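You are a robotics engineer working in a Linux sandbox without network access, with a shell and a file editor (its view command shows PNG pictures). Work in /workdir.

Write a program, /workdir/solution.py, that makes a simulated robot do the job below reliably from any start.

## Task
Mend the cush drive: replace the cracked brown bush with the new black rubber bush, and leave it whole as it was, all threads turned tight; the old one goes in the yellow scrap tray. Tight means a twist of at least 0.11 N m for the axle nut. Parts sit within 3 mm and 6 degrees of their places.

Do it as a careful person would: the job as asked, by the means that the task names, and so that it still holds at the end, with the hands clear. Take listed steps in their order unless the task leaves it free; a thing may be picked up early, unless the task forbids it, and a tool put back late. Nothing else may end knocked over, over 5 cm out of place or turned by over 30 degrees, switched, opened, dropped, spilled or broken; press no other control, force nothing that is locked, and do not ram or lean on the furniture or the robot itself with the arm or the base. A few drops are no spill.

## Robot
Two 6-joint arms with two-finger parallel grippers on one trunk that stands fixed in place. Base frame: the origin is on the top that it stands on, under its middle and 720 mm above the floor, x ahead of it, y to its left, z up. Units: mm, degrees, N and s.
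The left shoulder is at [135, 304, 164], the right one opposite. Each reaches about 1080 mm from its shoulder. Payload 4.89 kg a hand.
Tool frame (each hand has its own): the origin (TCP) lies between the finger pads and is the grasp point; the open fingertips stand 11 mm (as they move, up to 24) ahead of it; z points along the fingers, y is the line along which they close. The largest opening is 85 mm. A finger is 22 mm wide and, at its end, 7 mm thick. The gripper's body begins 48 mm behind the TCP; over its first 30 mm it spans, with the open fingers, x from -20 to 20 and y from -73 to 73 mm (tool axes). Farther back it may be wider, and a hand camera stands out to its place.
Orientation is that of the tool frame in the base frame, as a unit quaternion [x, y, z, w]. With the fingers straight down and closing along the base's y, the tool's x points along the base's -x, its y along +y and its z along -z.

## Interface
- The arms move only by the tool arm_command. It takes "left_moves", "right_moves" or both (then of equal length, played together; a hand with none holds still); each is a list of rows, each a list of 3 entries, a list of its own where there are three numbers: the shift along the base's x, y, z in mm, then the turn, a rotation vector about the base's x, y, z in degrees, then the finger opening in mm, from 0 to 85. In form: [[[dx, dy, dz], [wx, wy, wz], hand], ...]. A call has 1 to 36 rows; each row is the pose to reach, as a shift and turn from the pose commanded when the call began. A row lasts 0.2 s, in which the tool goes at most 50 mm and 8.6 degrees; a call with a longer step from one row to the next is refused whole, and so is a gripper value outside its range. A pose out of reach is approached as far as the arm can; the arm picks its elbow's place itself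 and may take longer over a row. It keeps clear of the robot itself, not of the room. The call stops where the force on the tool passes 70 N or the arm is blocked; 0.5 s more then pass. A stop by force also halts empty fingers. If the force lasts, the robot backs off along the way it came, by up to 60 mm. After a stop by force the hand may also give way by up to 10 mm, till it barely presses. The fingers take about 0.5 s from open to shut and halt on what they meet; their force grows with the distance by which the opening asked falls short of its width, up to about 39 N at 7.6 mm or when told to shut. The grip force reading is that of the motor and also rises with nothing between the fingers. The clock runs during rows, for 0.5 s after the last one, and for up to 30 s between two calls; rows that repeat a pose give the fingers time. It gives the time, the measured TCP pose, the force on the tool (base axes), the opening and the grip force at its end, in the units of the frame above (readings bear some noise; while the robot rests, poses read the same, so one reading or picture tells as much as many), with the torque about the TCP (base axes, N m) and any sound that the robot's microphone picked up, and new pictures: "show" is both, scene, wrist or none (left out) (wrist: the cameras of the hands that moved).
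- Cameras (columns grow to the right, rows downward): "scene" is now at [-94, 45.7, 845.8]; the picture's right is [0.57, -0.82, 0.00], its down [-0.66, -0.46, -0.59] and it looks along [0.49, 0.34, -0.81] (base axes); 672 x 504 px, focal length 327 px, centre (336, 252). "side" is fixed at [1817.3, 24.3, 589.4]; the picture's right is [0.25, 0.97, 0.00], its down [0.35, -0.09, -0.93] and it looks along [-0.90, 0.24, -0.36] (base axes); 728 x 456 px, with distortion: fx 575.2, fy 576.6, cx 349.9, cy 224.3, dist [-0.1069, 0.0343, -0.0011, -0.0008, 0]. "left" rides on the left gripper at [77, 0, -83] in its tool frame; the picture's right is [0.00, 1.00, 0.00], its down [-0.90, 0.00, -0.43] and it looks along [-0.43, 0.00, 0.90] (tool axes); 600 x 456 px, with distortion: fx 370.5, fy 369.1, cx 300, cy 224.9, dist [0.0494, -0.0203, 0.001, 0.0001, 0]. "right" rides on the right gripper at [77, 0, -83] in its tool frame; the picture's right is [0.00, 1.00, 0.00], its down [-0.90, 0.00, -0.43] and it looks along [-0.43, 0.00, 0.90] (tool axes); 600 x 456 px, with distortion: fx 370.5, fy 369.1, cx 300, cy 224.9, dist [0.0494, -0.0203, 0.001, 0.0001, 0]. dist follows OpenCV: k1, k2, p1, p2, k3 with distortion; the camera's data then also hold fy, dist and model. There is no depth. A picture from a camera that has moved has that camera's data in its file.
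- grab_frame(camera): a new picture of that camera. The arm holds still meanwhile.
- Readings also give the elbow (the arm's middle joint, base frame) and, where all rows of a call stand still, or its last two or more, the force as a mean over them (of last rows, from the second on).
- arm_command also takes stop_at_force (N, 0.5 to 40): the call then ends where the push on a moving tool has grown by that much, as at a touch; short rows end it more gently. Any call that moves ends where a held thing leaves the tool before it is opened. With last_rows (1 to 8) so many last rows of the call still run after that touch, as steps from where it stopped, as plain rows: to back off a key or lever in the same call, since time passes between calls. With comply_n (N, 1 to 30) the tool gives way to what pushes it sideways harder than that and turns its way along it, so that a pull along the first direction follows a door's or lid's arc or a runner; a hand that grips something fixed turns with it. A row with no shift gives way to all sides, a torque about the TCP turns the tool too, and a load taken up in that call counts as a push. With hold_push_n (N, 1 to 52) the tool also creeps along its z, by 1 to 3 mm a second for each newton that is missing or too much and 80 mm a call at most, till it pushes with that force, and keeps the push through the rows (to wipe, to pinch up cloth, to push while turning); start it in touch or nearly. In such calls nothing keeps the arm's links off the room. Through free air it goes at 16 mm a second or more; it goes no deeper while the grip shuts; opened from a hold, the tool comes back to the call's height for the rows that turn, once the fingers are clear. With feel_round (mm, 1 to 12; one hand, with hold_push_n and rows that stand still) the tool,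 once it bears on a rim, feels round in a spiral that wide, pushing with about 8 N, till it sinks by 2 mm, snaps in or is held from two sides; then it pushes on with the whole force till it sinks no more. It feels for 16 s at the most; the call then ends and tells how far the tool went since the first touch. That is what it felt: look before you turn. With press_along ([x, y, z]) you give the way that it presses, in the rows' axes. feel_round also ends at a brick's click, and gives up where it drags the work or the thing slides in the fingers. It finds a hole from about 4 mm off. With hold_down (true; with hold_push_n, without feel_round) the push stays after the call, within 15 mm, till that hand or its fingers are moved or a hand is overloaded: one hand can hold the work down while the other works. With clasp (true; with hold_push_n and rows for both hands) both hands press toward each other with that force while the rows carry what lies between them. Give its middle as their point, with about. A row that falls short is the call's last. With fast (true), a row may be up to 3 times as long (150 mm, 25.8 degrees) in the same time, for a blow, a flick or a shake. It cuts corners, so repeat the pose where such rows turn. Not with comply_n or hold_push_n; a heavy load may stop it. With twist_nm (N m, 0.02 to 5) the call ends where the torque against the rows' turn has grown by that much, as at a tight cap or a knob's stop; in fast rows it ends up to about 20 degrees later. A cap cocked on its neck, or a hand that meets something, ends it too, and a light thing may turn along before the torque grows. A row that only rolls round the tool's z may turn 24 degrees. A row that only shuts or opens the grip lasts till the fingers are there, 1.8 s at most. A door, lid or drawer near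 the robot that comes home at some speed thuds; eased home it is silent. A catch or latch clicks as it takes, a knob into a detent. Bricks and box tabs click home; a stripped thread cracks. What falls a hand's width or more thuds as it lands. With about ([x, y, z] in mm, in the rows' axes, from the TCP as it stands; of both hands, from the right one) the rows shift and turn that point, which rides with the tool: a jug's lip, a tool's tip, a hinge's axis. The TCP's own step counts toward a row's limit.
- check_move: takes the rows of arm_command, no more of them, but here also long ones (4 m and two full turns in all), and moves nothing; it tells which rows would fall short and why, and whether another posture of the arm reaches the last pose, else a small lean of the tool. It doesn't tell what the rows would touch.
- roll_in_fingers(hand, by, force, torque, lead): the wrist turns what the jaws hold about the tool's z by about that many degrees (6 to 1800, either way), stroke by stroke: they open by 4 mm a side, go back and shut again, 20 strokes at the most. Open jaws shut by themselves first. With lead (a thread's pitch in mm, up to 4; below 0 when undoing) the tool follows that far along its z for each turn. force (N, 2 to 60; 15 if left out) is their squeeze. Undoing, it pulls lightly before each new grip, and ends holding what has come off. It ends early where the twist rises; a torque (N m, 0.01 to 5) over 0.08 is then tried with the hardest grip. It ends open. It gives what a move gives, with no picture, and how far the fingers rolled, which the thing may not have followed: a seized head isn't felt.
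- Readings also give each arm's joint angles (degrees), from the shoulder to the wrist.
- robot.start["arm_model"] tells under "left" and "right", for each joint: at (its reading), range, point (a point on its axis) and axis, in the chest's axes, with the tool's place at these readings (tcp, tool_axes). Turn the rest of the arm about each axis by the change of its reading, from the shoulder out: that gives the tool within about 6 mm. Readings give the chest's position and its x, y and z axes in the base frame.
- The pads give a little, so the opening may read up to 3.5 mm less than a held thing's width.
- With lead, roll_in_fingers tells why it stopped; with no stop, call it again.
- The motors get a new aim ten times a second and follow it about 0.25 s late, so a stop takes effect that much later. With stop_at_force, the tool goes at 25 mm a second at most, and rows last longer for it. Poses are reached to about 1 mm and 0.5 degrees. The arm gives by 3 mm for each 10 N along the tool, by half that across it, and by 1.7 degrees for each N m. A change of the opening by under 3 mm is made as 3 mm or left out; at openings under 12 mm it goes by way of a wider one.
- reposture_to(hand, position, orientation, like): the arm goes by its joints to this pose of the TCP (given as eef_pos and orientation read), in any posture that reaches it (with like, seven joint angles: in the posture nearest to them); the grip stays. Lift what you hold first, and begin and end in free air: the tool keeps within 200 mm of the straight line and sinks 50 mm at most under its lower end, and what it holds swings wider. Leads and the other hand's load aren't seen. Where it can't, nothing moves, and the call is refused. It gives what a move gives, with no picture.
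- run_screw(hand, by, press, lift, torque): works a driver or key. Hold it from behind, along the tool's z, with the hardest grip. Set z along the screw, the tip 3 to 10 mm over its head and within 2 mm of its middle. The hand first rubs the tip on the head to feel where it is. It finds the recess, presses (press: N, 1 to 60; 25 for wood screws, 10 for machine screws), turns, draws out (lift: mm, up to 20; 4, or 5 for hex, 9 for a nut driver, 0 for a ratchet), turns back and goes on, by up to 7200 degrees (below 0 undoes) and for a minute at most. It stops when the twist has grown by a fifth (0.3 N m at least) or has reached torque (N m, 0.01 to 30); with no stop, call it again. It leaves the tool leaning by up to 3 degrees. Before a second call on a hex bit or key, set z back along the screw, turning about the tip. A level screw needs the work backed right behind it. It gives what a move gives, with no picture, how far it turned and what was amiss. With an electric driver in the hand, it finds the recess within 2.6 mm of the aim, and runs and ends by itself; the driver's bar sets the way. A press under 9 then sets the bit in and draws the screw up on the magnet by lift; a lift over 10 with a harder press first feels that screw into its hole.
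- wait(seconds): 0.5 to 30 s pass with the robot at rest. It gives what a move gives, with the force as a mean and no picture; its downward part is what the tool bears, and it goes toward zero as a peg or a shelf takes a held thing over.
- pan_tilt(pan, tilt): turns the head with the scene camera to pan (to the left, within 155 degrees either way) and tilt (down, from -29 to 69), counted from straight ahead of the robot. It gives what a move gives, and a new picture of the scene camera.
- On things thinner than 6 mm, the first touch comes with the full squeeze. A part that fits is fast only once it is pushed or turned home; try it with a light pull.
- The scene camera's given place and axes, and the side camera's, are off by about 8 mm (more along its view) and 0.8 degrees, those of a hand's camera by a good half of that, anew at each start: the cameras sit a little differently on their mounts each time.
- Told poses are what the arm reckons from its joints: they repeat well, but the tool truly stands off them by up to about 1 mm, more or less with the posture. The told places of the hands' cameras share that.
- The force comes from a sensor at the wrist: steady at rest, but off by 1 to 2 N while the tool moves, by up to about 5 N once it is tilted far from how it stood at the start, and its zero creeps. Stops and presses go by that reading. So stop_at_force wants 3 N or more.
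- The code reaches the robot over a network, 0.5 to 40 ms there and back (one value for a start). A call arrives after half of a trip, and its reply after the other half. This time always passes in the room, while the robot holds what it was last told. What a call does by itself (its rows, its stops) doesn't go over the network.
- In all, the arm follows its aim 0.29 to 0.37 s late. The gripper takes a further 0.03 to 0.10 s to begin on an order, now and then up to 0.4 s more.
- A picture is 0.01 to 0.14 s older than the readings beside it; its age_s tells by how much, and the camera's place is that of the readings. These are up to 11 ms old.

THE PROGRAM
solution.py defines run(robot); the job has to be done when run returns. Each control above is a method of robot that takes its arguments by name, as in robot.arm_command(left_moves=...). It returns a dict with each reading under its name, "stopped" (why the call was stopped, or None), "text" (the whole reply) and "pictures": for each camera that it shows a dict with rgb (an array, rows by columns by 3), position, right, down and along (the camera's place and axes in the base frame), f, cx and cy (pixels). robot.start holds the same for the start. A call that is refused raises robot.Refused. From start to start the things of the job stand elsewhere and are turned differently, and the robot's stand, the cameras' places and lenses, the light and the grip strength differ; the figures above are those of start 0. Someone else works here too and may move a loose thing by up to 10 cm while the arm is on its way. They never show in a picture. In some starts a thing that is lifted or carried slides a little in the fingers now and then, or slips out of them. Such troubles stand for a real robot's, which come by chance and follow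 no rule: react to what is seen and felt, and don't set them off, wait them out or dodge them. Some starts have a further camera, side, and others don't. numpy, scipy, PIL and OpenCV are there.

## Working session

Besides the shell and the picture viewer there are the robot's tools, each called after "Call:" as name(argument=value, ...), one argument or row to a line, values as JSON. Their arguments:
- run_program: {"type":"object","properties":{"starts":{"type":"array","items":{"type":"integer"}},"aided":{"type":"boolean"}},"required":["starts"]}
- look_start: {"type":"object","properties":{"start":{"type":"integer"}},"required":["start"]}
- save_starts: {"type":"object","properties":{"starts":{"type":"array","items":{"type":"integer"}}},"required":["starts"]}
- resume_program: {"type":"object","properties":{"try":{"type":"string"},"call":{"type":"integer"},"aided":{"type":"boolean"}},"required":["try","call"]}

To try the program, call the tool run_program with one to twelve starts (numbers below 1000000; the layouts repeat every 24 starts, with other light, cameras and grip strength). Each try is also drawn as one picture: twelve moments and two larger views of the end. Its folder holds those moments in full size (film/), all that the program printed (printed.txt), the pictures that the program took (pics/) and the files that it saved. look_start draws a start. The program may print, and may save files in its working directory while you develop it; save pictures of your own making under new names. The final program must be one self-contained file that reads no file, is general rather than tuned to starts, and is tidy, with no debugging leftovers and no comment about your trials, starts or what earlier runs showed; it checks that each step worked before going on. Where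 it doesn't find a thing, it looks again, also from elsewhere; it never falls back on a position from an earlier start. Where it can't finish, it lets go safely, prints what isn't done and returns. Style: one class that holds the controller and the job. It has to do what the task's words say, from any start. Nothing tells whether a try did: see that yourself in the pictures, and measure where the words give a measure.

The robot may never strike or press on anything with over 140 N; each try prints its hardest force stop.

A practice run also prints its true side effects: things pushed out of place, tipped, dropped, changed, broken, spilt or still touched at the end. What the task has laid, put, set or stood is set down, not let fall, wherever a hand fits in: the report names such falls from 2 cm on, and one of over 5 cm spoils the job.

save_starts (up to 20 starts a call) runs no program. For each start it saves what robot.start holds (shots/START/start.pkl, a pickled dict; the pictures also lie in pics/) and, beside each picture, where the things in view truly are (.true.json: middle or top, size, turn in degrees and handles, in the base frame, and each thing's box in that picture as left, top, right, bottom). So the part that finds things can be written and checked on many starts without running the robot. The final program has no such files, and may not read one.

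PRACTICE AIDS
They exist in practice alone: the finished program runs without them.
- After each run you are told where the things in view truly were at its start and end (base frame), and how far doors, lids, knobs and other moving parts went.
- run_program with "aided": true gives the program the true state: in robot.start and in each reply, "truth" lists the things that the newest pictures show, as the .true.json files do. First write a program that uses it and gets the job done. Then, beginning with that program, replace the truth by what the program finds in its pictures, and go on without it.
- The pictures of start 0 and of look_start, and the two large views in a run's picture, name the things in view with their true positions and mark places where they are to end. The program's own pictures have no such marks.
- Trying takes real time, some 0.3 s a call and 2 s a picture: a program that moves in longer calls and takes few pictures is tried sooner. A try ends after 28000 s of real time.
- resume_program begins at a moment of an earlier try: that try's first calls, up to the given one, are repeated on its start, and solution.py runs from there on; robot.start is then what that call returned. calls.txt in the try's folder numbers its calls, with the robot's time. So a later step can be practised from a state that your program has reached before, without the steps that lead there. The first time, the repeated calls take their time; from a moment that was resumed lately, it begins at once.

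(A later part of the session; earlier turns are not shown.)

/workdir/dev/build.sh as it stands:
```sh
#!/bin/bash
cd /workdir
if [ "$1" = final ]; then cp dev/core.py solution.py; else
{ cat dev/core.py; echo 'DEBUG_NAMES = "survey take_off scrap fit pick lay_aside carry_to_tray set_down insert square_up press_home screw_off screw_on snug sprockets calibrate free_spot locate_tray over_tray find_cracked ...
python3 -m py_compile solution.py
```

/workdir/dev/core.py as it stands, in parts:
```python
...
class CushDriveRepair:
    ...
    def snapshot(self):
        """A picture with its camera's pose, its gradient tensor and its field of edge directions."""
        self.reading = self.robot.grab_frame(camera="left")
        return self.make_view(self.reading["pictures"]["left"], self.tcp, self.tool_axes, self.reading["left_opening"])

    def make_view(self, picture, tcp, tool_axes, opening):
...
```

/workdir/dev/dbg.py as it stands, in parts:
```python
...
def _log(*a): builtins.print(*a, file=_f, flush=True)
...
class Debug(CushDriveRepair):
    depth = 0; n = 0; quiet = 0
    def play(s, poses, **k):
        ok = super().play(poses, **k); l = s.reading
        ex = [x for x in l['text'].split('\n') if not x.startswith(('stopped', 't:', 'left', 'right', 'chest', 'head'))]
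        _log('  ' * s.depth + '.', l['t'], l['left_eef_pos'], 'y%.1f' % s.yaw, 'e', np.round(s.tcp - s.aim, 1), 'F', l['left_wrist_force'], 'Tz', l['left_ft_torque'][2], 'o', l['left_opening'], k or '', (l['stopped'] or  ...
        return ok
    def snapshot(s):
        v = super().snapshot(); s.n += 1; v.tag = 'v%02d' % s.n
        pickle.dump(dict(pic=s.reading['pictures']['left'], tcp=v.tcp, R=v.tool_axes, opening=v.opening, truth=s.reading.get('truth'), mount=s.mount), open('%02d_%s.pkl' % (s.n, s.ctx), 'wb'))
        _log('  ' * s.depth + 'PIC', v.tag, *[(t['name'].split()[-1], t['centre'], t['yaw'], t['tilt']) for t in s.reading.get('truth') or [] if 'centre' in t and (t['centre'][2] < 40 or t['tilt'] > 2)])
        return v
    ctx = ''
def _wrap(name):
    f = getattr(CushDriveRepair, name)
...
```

```bash
cd /workdir; sed -n 520,1030p dev/core.py
```

```text
            _, labels = cv2.connectedComponents(plain.astype(np.uint8), connectivity=4)
            if (plain & around).any():
                bare[labels == np.bincount(labels[plain & around]).argmax()] = 1
        bare[self.on_plate(grid)] = 0
        _, labels, stats, _ = cv2.connectedComponentsWithStats(1 - bare)
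        areas = stats[labels, cv2.CC_STAT_AREA] * step ** 2
        bare[areas < 100] = 1

        def depth(mask):
            return cv2.distanceTransform(mask.astype(np.uint8), cv2.DIST_L2, 5) * step
        self.table = Record(grid=grid, step=step, tone=tone, room=depth(bare), beyond=depth(1 - bare),
                            inland=depth(bare | (areas < 80000)))

    def beyond_table(self, points):
        """How far places lie outside the table top that was seen bare."""
        cells = np.round((points[..., :2] - self.table.grid[0, 0, :2]) / self.table.step).astype(int)
        cells = np.clip(cells, 0, len(self.table.grid) - 1)
        return self.table.beyond[cells[..., 1], cells[..., 0]]

    def on_plate(self, points, margin=0):
        local = (points[..., :2] - self.hub[:2]) @ turn(z=self.hub_yaw)[:2, :2]
        return np.abs(local).max(-1) < PLATE_SIDE / 2 + margin

    def in_tray(self, points, margin):
        local = (points[..., :2] - self.tray.place[:2]) @ turn(z=self.tray.yaw)[:2, :2]
        return (np.abs(local) < np.array([65, 50]) - margin).all(-1)

    def support(self, points):
        """Height of what a loose thing would rest on."""
        radius = apart(points, self.hub)
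        return np.select([(radius < SPROCKET_RADIUS - 3) & self.carrier.fitted, radius < HUB_RADIUS,
                          self.on_plate(points), self.in_tray(points, 3)],
                         [SPROCKET_TOP, HUB_TOP, PLATE_TOP, TRAY_FLOOR], 0.0)

    def relief(self, points, but):
        """Height of the obstacles at some places; unknown ground is taken to rise steeply."""
        radius = apart(points, self.hub)
        known = self.on_plate(points, 15) | self.in_tray(points, -15)
        heights = [np.where(known, 0, 1.8 * self.beyond_table(points)),
                   self.on_plate(points) * 13.0, (radius < 25) * (AXLE_TOP + 8.0),
                   (radius < SPROCKET_RADIUS + 3) * (SPROCKET_TOP if self.carrier.fitted else HUB_TOP),
                   (self.in_tray(points, -6) & ~self.in_tray(points, 8)) * float(TRAY_RIM)]
        for other in self.parts:
            if other is not but and other.place is not None:
                heights.append((apart(points, other.place) < other.radius + 4) * (other.place[2] + other.height / 2))
        return np.max(heights, 0)

    def free_spot(self, part):
        """A bare spot near the drive, clear of the table's edges and of the forearm's side."""
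        grid, room = self.table.grid, self.table.room
        for other in self.parts + self.blocked:
            if other is not part:
                for place in (other.place, getattr(other, "spot", None)):
                    if place is not None:
                        room = np.minimum(room, apart(grid, place) - other.radius)
        room = np.minimum(room, apart(grid, self.tray.place) - 80)
        ample = part.radius + (25 if part is self.carrier else 42)
        cost = (apart(grid, self.hub) + 12 * np.maximum(ample - room, 0)
                + 12 * np.maximum(grid[..., 1] - self.hub[1] - 20, 0) + np.maximum(grid[..., 0] - self.hub[0], 0)
                + 5 * np.maximum(105 - self.table.inland, 0))
        cost[room < max(part.radius + 5, 30)] = np.inf
        if np.isinf(cost.min()):
            raise RuntimeError(f"there is no room for the {part.name}")
        return grid[np.unravel_index(cost.argmin(), cost.shape)][:2]

    @staticmethod
    def yellow(colours):
        green, blue = colours[..., 1], colours[..., 2]
        return green - blue > 0.42 * (green + blue) + 5

    def over_tray(self, view):
        grid = self.grid(view.tcp, 36, 2, TRAY_FLOOR)
        colours, seen = self.rectify(view, grid)
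        return self.yellow(colours[seen & (grid[..., 2] > 0)]).mean() > 0.8

    def locate_tray(self, views=()):
        """Finds the yellow tray in the given pictures, from above its last place, or from afar."""
        def pictures():
            yield from views
            if self.tray is not None:
                yield self.look(self.tray.place, 230)
            for vantage in VANTAGES:
                yield self.look(vantage, SURVEY)

        for view in pictures():
            grid = self.grid(view.tcp, 600, 3, TRAY_RIM / 2)
            colours, seen = self.rectify(view, grid)
            _, labels, stats, _ = cv2.connectedComponentsWithStats((self.yellow(colours) & seen).astype(np.uint8))
            for label in 1 + np.argsort(-stats[1:, cv2.CC_STAT_AREA])[:3]:
                blob = labels == label
                middle, sides, angle = cv2.minAreaRect(grid[blob][:, :2].astype(np.float32))
                whole = seen[cv2.dilate(blob.astype(np.uint8), np.ones((3, 3))) > 0].mean() > 0.99
                if whole and 90 < min(sides) < 135 and 120 < max(sides) < 175 and 9 * blob.sum() > 0.7 * np.prod(sides):
                    self.tray = Record(place=np.array([*middle, 0]), yaw=wrap(angle + 90 * (sides[1] > sides[0]), 180))
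                    return
        raise RuntimeError("the scrap tray isn't found")

    def find_cracked_bush(self):
        """Tells the brown bush from the black ones in the open hub."""
        sockets = polar(PIN_CIRCLE, self.hub_yaw + np.array(DIAGONALS))
        rim = polar(9.5, np.arange(0, 360, 20))
        top = self.old_bush.seat + self.old_bush.height / 2
        for yaw in (0, 90, -90):
            view = self.look(self.hub, INSPECT, yaw)
            warmth = [self.warmth(self.colour_at(view, np.c_[self.hub[:2] + socket + rim, np.full(len(rim), top)]))
                      for socket in sockets]
            if max(warmth) > sorted(warmth)[-2] + 0.15:
                self.old_bush.socket = self.new_bush.socket = sockets[np.argmax(warmth)]
                self.old_bush.place = self.seat_of(self.old_bush)
                return
        raise RuntimeError("no brown bush is seen in the hub")

    def locate(self, part, views=()):
        """Finds a part where it should be, else around there, else anywhere on the table."""
        last = part.place
        seatable = last is not None and apart(last, self.seat_of(part)) < 25
        if seatable and self.see_fitted(part):
            return
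        if last is not None and not seatable and self.see_loose(part, last):
            return

        def pictures():
            yield from views
            if last is not None:
                for yaw in (0, 150, -90):
                    yield self.look(last, 250, yaw)
            for vantage in VANTAGES:
                yield self.look(vantage, SURVEY)

        part.fitted = False
        for view in pictures():
            if any(self.see_loose(part, guess) for guess in self.candidates(view, part)):
                return
        if last is None or not self.see_fitted(part):
            raise RuntimeError(f"the {part.name} isn't found")

    def see_fitted(self, part):
        """Looks for a part on the axle or in its socket, at any height."""
        seat = self.seat_of(part)
        if part.model is BUSH:
            view = self.look(seat, CRUISE, wrap(heading(part.socket) + 90, 180))
            post, reach = solid(circle(16), 0, HUB_TOP, drawn=False), 14
        else:
            view = self.look(seat, INSPECT)
            post, reach = solid(circle(6), 0, AXLE_TOP, drawn=False), min(AXLE_TOP + 4 - seat[2], 20)
        turns = self.hub_yaw + np.arange(-10, 11, 2.5) if part is self.carrier else part.turns
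        part.fitted = False
        for rises in (np.arange(-2, 3), np.arange(3, reach)):
            poses = [(part.model + raised([post], -seat[2] - rise), seat + [0, 0, rise], turn(z=yaw))
                     for rise in rises for yaw in turns]
            model, place, axes = max(poses, key=lambda pose: self.agreement(view, *pose))
            place, axes = self.refine([view], model, place, axes, (2, 5) if len(turns) > 1 else (2,), (2, 1.5))
            if self.agreement(view, model, place, axes) > 0.45 and self.right_colour(view, part, place, axes):
                part.place, part.axes, part.fitted = place, axes, True
                if self.is_seated(part):
                    part.place[2] = seat[2]
                return True
        return False

    def see_loose(self, part, guess):
        """Looks closely for a part that lies about near a place."""
        near_drive = apart(guess, self.hub) < 150
        yaw = np.clip(wrap(heading(self.hub - [*guess[:2], 0])), -120, 165) if near_drive else 0
        view = self.look(guess, max(CRUISE, self.support(guess) + 110), yaw)
        merit, place, axes = self.match(view, part, guess, 15)
        if merit < 0.55:
            return False
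        if part in (self.nut, self.spacer):
            rival = self.spacer if part is self.nut else self.nut
            if self.match(view, rival, place, 6)[0] > merit:
                return False
        part.place, part.axes, part.fitted = place, axes, False
        return True

    def candidates(self, view, part):
        """The likeliest places of a part in a picture."""
        if part is self.carrier:
            return [place for place in self.sprockets([view], 25) if apart(place, self.hub) > 100]
        found = []
        for cell in self.table.grid[::14, ::14].reshape(-1, 3):
            if self.beyond_table(cell) < 25 or self.support(cell) > 0:
                pixel = self.project(view, cell + [0, 0, self.support(cell)])
                if self.in_sight(view, pixel):
                    merit, place, _ = self.match(view, part, cell, 24)
                    if merit > 0.4:
                        found.append((merit, place))
        return self.distinct(found, 15)[:3]

    def stances(self, part):
        """The ways a part can rest: its axes, and the height of its middle."""
        base = heading(part.axes[:, 0]) if part is self.carrier else 0
        return [(turn(z=base + yaw), part.height / 2) for yaw in part.turns]

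    def match(self, view, part, near, reach):
        """The best fit of a part that rests within reach of a place."""
        best = (0.0, None, None)
        around = near[:2] + np.vstack([[0, 0], polar(reach, np.arange(0, 360, 45))])
        for floor in np.unique(self.support(around)):
            merit, place, axes = max((self.slide(view, part.model, np.array([*near[:2], floor + lift]), axes, reach)
                                      for axes, lift in self.stances(part)), key=lambda match: match[0])
            if merit < 0.35 or self.support(place) != floor:
                continue
            place, axes = self.refine([view], part.model, place, axes, (0, 1, 5) if len(part.turns) > 1 else (0, 1), (2.5, 1.5))
            merit = self.agreement(view, part.model, place, axes)
            if merit > best[0] and self.right_colour(view, part, place, axes):
                best = (merit, place, axes)
        return best

    @staticmethod
    def warmth(colour):
        return (colour[0] - colour[2]) / (colour[0] + colour[2] + 10)

    def colour_at(self, view, points):
        return np.median(self.sample(view.rgb, self.project(view, points))[:, 0], 0)

    def right_colour(self, view, part, place, axes):
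        if part.colour is None:
            return True
        ring = polar(0.72 * part.radius, np.arange(0, 360, 20))
        colour = self.colour_at(view, place + np.c_[ring, np.full(len(ring), part.height / 3)] @ axes.T)
        if self.warmth(colour) > self.warmth(self.table.tone) / 2 + 0.2:
            return part.colour == "warm"
        return part.colour == ("dark" if colour.mean() < 0.5 * self.table.tone.mean() else "steel")

    # ------------------------------------------------------------------ pictures

    def look(self, place, height, yaw=0.0):
        self.travel(place, height, yaw, WIDE_OPEN if self.held is None else self.opening)
        return self.snapshot()

    def snapshot(self):
        """A picture with its camera's pose, its gradient tensor and its field of edge directions."""
        self.reading = self.robot.grab_frame(camera="left")
        return self.make_view(self.reading["pictures"]["left"], self.tcp, self.tool_axes, self.reading["left_opening"])

    def make_view(self, picture, tcp, tool_axes, opening):
        rgb = cv2.GaussianBlur(np.asarray(picture["rgb"], np.float32), (0, 0), 0.8)
        gx, gy = cv2.Sobel(rgb, -1, 1, 0) / 8, cv2.Sobel(rgb, -1, 0, 1) / 8
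        xx, yy, xy = (gx * gx).mean(2), (gy * gy).mean(2), (gx * gy).mean(2)
        noise = 1.5 + 4 * float(np.median(xx + yy))
        lens = np.array([[picture["f"], 0, picture["cx"]], [0, picture.get("fy", picture["f"]), picture["cy"]], [0, 0, 1]])
        return Record(rgb=rgb, tensor=np.dstack([xx, yy, xy]), noise=noise,
                      field=np.dstack([xx - yy, 2 * xy]) / (xx + yy + noise)[..., None],
                      lens=lens, dist=np.array(picture.get("dist", np.zeros(5)), float),
                      eye=tcp + tool_axes @ self.lens_place, axes=self.lens_axes @ tool_axes.T,
                      tcp=tcp, tool_axes=tool_axes, opening=opening)

    def camera(self, view, mount=None):
        mount = self.mount if mount is None else mount
        return view.eye + mount[:3] @ view.axes, turn(*mount[3:]) @ view.axes

    def project(self, view, points, mount=None):
        eye, axes = self.camera(view, mount)
        local = (points - eye) @ axes.T
        x, y = np.moveaxis(np.clip(local[..., :2] / np.maximum(local[..., 2:], 1), -1.3, 1.3), -1, 0)
        k1, k2, p1, p2, k3 = view.dist
        r = x * x + y * y
        gain = 1 + r * (k1 + r * (k2 + r * k3))
        bent = np.stack([x * gain + 2 * p1 * x * y + p2 * (r + 2 * x * x),
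                         y * gain + 2 * p2 * x * y + p1 * (r + 2 * y * y)], -1)
        return bent * np.diag(view.lens)[:2] + view.lens[:2, 2]

    def unproject(self, view, pixel, height):
        eye, axes = self.camera(view)
        ray = np.append(cv2.undistortPoints(pixel.reshape(1, 1, 2), view.lens, view.dist), 1) @ axes
        return eye + ray * (height - eye[2]) / ray[2]

    def in_sight(self, view, pixels):
        """Which pixels lie in the picture and clear of the fingers."""
        tips = [[11, side * view.opening / 2, self.fingertips(view.opening)] for side in (-1, 1)]
        tips = self.project(view, view.tcp + tips @ view.tool_axes.T)
        u, v = pixels[..., 0], pixels[..., 1]
        rows, columns = view.rgb.shape[:2]
        return ((u > 3) & (u < columns - 4) & (v > 3) & (v < rows - 4)
                & ((v < tips[:, 1].min() - 6) | ((u > tips[0, 0] + 4) & (u < tips[1, 0] - 4))))

    @staticmethod
    def sample(image, pixels, how=cv2.INTER_LINEAR):
        pixels = np.ascontiguousarray(pixels, np.float32).reshape(len(pixels), -1, 2)
        return cv2.remap(image, pixels, None, how, borderMode=cv2.BORDER_REPLICATE)

    @staticmethod
    def grid(middle, half, step, height):
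        x, y = np.meshgrid(*[m + np.arange(-half, half + 1, step) for m in middle[:2]])
        return np.dstack([x, y, np.full(x.shape, float(height))])

    def rectify(self, view, grid):
        pixels = self.project(view, grid)
        return self.sample(view.rgb, pixels), self.in_sight(view, pixels)

    # ------------------------------------------------------------------ edge models

    @staticmethod
    def visible_edges(model, eye):
        """Points on a model's edges, and their directions, as seen from a place in its frame."""
        points, directions = [], []
        for body in (body for body in model if body.drawn):
            xy, along = body.outline[0] + body.at, body.outline[1]
            thickness, distance = body.high - body.low, np.linalg.norm(eye - [*body.at, body.high])
            facing = (eye[0] - xy[:, 0]) * along[:, 1] - (eye[1] - xy[:, 1]) * along[:, 0]
            single = (facing <= 0) | (facing * thickness > 0.008 * distance ** 2)
            for z, face_seen in ((body.high, eye[2] > body.high), (body.low, eye[2] < body.low)):
                keep = single if face_seen else facing > 0
                points.append(np.c_[xy[keep], np.full(keep.sum(), z)])
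                directions.append(np.c_[along[keep], np.zeros(keep.sum())])
            if thickness > 7:
                for i in np.nonzero((facing > 0) != np.roll(facing > 0, -1))[0]:
                    count = int(thickness * apart(eye, xy[i]) / distance / 1.5)
                    z = body.low + thickness * (np.arange(count) + 0.5) / max(count, 1)
                    points.append(np.c_[np.tile(xy[i], (count, 1)), z])
                    directions.append(np.tile([0, 0, 1.0], (count, 1)))
        points, directions = np.vstack(points), np.vstack(directions)
        rays = (eye - points) / np.linalg.norm(eye - points, axis=1)[:, None]
        climb = np.where(np.abs(rays[:, 2]) < 1e-3, 1e-3, rays[:, 2])
        clear = np.ones(len(points), bool)
        for body in model:
            rim = body.outline[0]
            if body.high - body.low < 1 and len(rim) < 100:
                continue
            ends = (np.array([[body.low - 0.1], [body.high - 0.1]]) - points[:, 2]) / climb
            near, far = np.maximum(ends.min(0), 0), np.minimum(ends.max(0), 40 + 2 * (body.high - body.low) + 4 * rim.max())
            lengths = near[:, None] + (far - near)[:, None] * np.linspace(0, 1, 9) ** 2
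            x, y = np.moveaxis((points[:, :2] - body.at)[:, None] + lengths[..., None] * rays[:, None, :2], -1, 0)
            radius = np.interp(np.arctan2(y, x), np.arctan2(rim[:, 1], rim[:, 0]), np.hypot(*rim.T), period=2 * np.pi)
            clear &= ~((np.hypot(x, y) < radius - 0.25).any(1) & (far > near))
        return points[clear], directions[clear]

    def edges(self, view, model, place, axes):
        """A model's edge points that a picture shows, their pixels and normals, and their share."""
        points, directions = self.visible_edges(model, (self.camera(view)[0] - place) @ axes)
        pixels = self.project(view, place + points @ axes.T)
        along = self.project(view, place + (points + 0.1 * directions) @ axes.T) - pixels
        normals = along[:, ::-1] * [1, -1] / (np.linalg.norm(along, axis=1)[:, None] + 1e-9)
        seen = self.in_sight(view, pixels)
        return points[seen], pixels[seen], normals[seen], min(1.0, seen.mean() / 0.6)

    @staticmethod
    def doubled(normals):
        x, y = normals.T
        return np.c_[x * x - y * y, 2 * x * y]

    def agreement(self, view, model, place, axes):
        """How well the picture's edges run along the model's: near 1 if well, near 0 by chance."""
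        points, pixels, normals, share = self.edges(view, model, place, axes)
        if len(points) < 10:
            return 0.0
        return share * (self.sample(view.field, pixels)[:, 0] * self.doubled(normals)).sum(1).mean()

    def slide(self, view, model, place, axes, reach):
        """Shifts a model level, within reach, to where it agrees best with the picture."""
        points, pixels, normals, share = self.edges(view, model, place, axes)
        if len(points) < 10:
            return 0.0, place, axes
        middle = place + axes @ points.mean(0)
        pad = int(reach * view.lens[0, 0] / ((middle - view.eye) @ view.axes[2])) + 1
        cells = np.round(pixels).astype(int)
        (left, top), (width, height) = cells.min(0), np.ptp(cells, axis=0) + 1
        template = np.zeros((height, width, 2), np.float32)
        np.add.at(template, (cells[:, 1] - top, cells[:, 0] - left), self.doubled(normals) / len(points))
        field = cv2.copyMakeBorder(view.field, pad, pad, pad, pad, cv2.BORDER_CONSTANT)
        field = field[top:top + height + 2 * pad, left:left + width + 2 * pad]
        _, merit, _, shift = cv2.minMaxLoc(cv2.matchTemplate(field, template, cv2.TM_CCORR))
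        moved = self.unproject(view, self.project(view, middle) + shift - pad, middle[2])
        return share * merit, place + moved - middle, axes

    def measure(self, view, model, place, axes, window):
        """Finds the picture's edge beside each model point: points, pixels, normals, weights."""
        points, pixels, normals, _ = self.edges(view, model, place, axes)
        if not len(points):
            return points, pixels, normals, np.zeros(0)
        steps = np.arange(-window - 0.5, window + 0.6, 0.5)
        xx, yy, xy = np.moveaxis(self.sample(view.tensor, pixels[:, None] + steps[:, None] * normals[:, None], cv2.INTER_CUBIC), -1, 0)
        x, y = normals[:, :1], normals[:, 1:]
        slope = np.sqrt(np.maximum(xx * x * x + yy * y * y + 2 * xy * x * y, 1e-6))
        peak = (slope[:, 1:-1] >= slope[:, :-2]) & (slope[:, 1:-1] > slope[:, 2:])
        merit = peak * np.sqrt(slope[:, 1:-1]) * np.exp(-(steps[1:-1] / window) ** 2)
        row, best = np.arange(len(points)), merit.argmax(1) + 1
        before, at, after = slope[row, best - 1], slope[row, best], slope[row, best + 1]
        offsets = steps[best] + 0.25 * np.clip((before - after) / np.minimum(before - 2 * at + after, -1e-6), -1, 1)
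        weights = peak.any(1) * np.minimum(at ** 2 / ((xx + yy)[row, best] + 3 * view.noise), 1) ** 2
        return points, pixels + offsets[:, None] * normals, normals, weights

    def refine(self, views, model, place, axes, free, windows=(4, 2.5, 1.5), with_mount=False):
        for window in windows:
            sightings = [(view, self.measure(view, model, place, axes, window)) for view in views]
            place, axes = self.adjust(sightings, place, axes, free, window / 3, with_mount)
        return place, axes

    def adjust(self, sightings, place, axes, free, tolerance, with_mount):
        """Robust least squares for the free ones of x, y, z and the turns about them."""
        free = list(free)

        def unpack(values):
            change = np.zeros(6)
            change[free] = values[:len(free)]
            return place + change[:3], turn(*change[3:]) @ axes, values[len(free):] if with_mount else self.mount

        def misses(values):
            new_place, new_axes, mount = unpack(values)
            return np.concatenate([((self.project(view, new_place + points @ new_axes.T, mount) - pixels) * normals).sum(1)
                                   for view, (points, pixels, normals, _) in sightings])

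        values, stiffness = np.zeros(len(free)), np.full(len(free), 0.01)
        if with_mount:
            values, stiffness = np.r_[values, self.mount], np.r_[stiffness, 0.1, 0.1, 0.1, 8, 8, 8]
        for _ in range(3):
            miss = misses(values)
            slopes = np.stack([(misses(values + 0.01 * unit) - miss) / 0.01 for unit in np.eye(len(values))])
            weighted = slopes * np.concatenate([s[3] for _, s in sightings]) / (1 + (miss / tolerance) ** 2)
            values = values - np.linalg.solve(weighted @ slopes.T + np.diag(stiffness), weighted @ miss + stiffness * values)
        place, axes, self.mount = unpack(values)
        return place, axes

    # ------------------------------------------------------------------ the arm

    @property
    def tcp(self):
        return np.array(self.reading["left_eef_pos"], float)

    @property
    def tool_axes(self):
        return Rotation.from_quat(self.reading["left_orientation"]).as_matrix()

    @property
    def force(self):
        return np.array(self.reading["left_wrist_force"], float)

    @staticmethod
    def attitude(yaw, pitch=0.0):
        return turn(z=yaw) @ turn(y=pitch) @ np.diag([-1.0, 1.0, -1.0])

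    @staticmethod
    def fingertips(opening):
        """How far the fingertips stand ahead of the TCP."""
        return np.interp(opening, [20, 32, 45, 60, 85], [24, 23.4, 21.6, 18.8, 10.9])

    def roll_range(self):
        """The yaws that the wrist's last joint allows here."""
        middle = self.yaw - self.reading["left_joint angles"][-1]
        return middle - 166, middle + 166

    def jaws(self, opening):
        self.opening = opening
        self.play([(self.aim, self.yaw, self.pitch)])

    def travel(self, place, height, yaw, opening):
        """Goes over a place through free air; the fingers change their opening only up there."""
        level = max(self.aim[2], height, CRUISE)
        if level > self.aim[2] + 1:
            self.move([*self.aim[:2], level], step=25)
        self.opening = opening
        if not self.move([*place[:2], level], [*place[:2], height], yaw=yaw, pitch=0.0) and self.held is None:
            raise RuntimeError("the hand was stopped on its way")
        self.trim()

    def trim(self):
        """In free air, draws the pose believed to be commanded toward the measured one."""
        miss = self.tcp - self.aim
        twist = Rotation.from_matrix(self.tool_axes @ self.aim_axes.T).as_rotvec(degrees=True)
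        self.aim = self.aim + miss * np.where(np.abs(miss) > 1.3, 1, 0.3)
        self.aim_axes = turn(*twist * np.where(np.abs(twist) > 0.8, 1, 0.3)) @ self.aim_axes

    def align(self, place):
        for _ in range(2):
            if apart(self.tcp, place) > 0.3:
                self.aim = np.array([*self.tcp[:2], self.aim[2]])
                self.move([*place[:2], self.aim[2]])

    def move(self, *points, yaw=None, pitch=None, step=40, pace=7.5, **options):
        """Goes through some points, turning on the way to the first; tells whether it got there."""
        start = np.array([*self.aim, self.yaw, self.pitch])
        angles = [self.yaw if yaw is None else yaw, self.pitch if pitch is None else pitch]
        poses = []
        for point in points:
            end = np.array([*point, *angles])
            count = np.ceil(max(np.linalg.norm((end - start)[:3]) / step, np.linalg.norm((end - start)[3:]) / pace, 1))
            poses += [(p[:3], p[3], p[4]) for p in np.linspace(start, end, int(count) + 1)[1:]]
            start = end
        return self.play(poses, **options)

    def play(self, poses, **options):
        """Sends poses (place, yaw, pitch) as rows, and keeps track of the commanded pose."""
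        for first in range(0, len(poses), 36):
            batch = poses[first:first + 36]
            rows = [[(place - self.aim).tolist(),
                     Rotation.from_matrix(self.attitude(yaw, pitch) @ self.aim_axes.T).as_rotvec(degrees=True).tolist(),
                     float(self.opening)] for place, yaw, pitch in batch]
            joint = self.reading["left_joint angles"]
            self.reading = self.robot.arm_command(left_moves=rows, **options)
            stopped = self.reading["stopped"]
            if stopped and "row's line" in stopped:
                self.aim = np.array([*self.aim[:2], self.tcp[2]])
            elif stopped or "hold_push_n" in options:
                rolled = np.subtract(self.reading["left_joint angles"], joint)
                rough = self.yaw + rolled[-1] - rolled[0]
                self.aim, self.aim_axes = self.tcp, self.tool_axes
                self.yaw = rough + wrap(heading(self.tool_axes[:, 1]) - 90 - rough)
            else:
                place, self.yaw, self.pitch = batch[-1]
                self.aim, self.aim_axes = np.array(place, float), self.attitude(self.yaw, self.pitch)
            if stopped:
                return False
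        return True


def run(robot):
    CushDriveRepair(robot).run()
```

```bash
cd /workdir; python3 - <<'E'
s=open('dev/core.py').read()
s=s.replace('''        self.reading = self.robot.grab_frame(camera="left")
        return self.make_view(self.reading["pictures"]["left"], self.tcp, self.tool_axes, self.reading["left_opening"])
''','''        picture = self.robot.grab_frame(camera="left")["pictures"]["left"]
        return self.make_view(picture, self.tcp, self.tool_axes, self.reading["left_opening"])
''')
open('dev/core.py','w').write(s)
s=open('dev/dbg.py').read()
old=s[s.index("    def snapshot(s):"):s.index("    ctx = ''")]
new='''    def snapshot(s):
        r = s.robot.grab_frame(camera="left"); pic = r['pictures']['left']
        v = s.make_view(pic, s.tcp, s.tool_axes, s.reading['left_opening']); s.n += 1; v.tag = 'v%02d' % s.n
        pickle.dump(dict(pic=pic, tcp=v.tcp, R=v.tool_axes, opening=v.opening, truth=r.get('truth'), mount=s.mount), open('%02d_%s.pkl' % (s.n, s.ctx), 'wb'))
        _log('  ' * s.depth + 'PIC', v.tag, 'eye', np.round(v.eye - pic['position'], 1), *[(t['name'].split()[-1], t['centre'], t['yaw'], t['tilt']) for t in r.get('truth') or [] if 'centre' in t and (t['centre'][2] < 40 or t['tilt'] > 2)])
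        return v
'''
s=s.replace(old,new)
open('dev/dbg.py','w').write(s)
E
dev/build.sh dbg
```

```text
(no output)
```

Call:
run_program(
  starts=[1,5],
  aided=true,
)

```text
start 1: the program ran to its end; ended at 454 s after 263 calls; force stops 0; side effects: none; picture: runs/013_start1/film.png
truly, at the start (base frame, mm): sprocket carrier middle [700.0, 375.0, 59.0], turned 0.0 degrees; wheel spacer middle [700.0, 375.0, 83.0], turned 0.0 degrees; thick axle washer middle [700.0, 375.0, 93.0], turned 0.0 degrees; black rubber bush middle [672.0, 347.0, 44.0], turned 0.0 degrees; black rubber bush middle [735.0, 250.0, 12.0], turned -64.0 degrees; axle nut middle [700.0, 375.0, 102.0], turned 0.0 degrees; cracked brown bush middle [728.0, 347.0, 44.0], turned 0.0 degrees; scrap top [920.0, 375.0, 4.0], turned 0.0 degrees; leaflet middle [750.0, 671.0, 133.0], turned 13.0 degrees
truly, at the end (base frame, mm): sprocket carrier middle [700.0, 375.0, 59.0], turned 0.0 degrees; wheel spacer middle [700.0, 375.0, 83.0], turned 0.0 degrees; thick axle washer middle [700.0, 375.0, 93.0], turned -1.0 degrees; black rubber bush middle [672.0, 347.0, 44.0], turned 0.0 degrees; black rubber bush middle [728.0, 347.0, 44.0], turned -110.0 degrees; axle nut middle [700.0, 375.0, 102.0], turned -103.0 degrees; cracked brown bush middle [922.0, 374.0, 16.0], turned 45.0 degrees; scrap top [920.0, 375.0, 4.0], turned 0.0 degrees; leaflet middle [750.0, 671.0, 133.0], turned 13.0 degrees; yellow scrap tray middle [920.0, 375.0, 15.0], turned 0.0 degrees
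The cush drive is mended and the axle nut is tight.

start 5: the program ran to its end; ended at 437 s after 259 calls; force stops 0; side effects: none; picture: runs/013_start5/film.png
truly, at the start (base frame, mm): sprocket carrier middle [700.0, 375.0, 59.0], turned 0.0 degrees; wheel spacer middle [700.0, 375.0, 83.0], turned 0.0 degrees; thick axle washer middle [700.0, 375.0, 93.0], turned 0.0 degrees; black rubber bush middle [520.0, 324.0, 12.0], turned 134.0 degrees; axle nut middle [700.0, 375.0, 102.0], turned 0.0 degrees; cracked brown bush middle [728.0, 347.0, 44.0], turned 0.0 degrees; scrap top [920.0, 375.0, 4.0], turned 0.0 degrees; leaflet middle [738.0, 689.0, 133.0], turned -16.0 degrees
truly, at the end (base frame, mm): sprocket carrier middle [700.0, 375.0, 59.0], turned 0.0 degrees; wheel spacer middle [700.0, 375.0, 83.0], turned -1.0 degrees; thick axle washer middle [700.0, 375.0, 93.0], turned -1.0 degrees; black rubber bush middle [728.0, 347.0, 44.0], turned 97.0 degrees; axle nut middle [700.0, 375.0, 102.0], turned -104.0 degrees; cracked brown bush middle [924.0, 374.0, 16.0], turned 45.0 degrees; scrap top [920.0, 375.0, 4.0], turned 0.0 degrees; yellow scrap tray middle [920.0, 375.0, 15.0], turned 0.0 degrees; leaflet middle [738.0, 689.0, 133.0], turned -16.0 degrees
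The cush drive is mended and the axle nut is tight.
```

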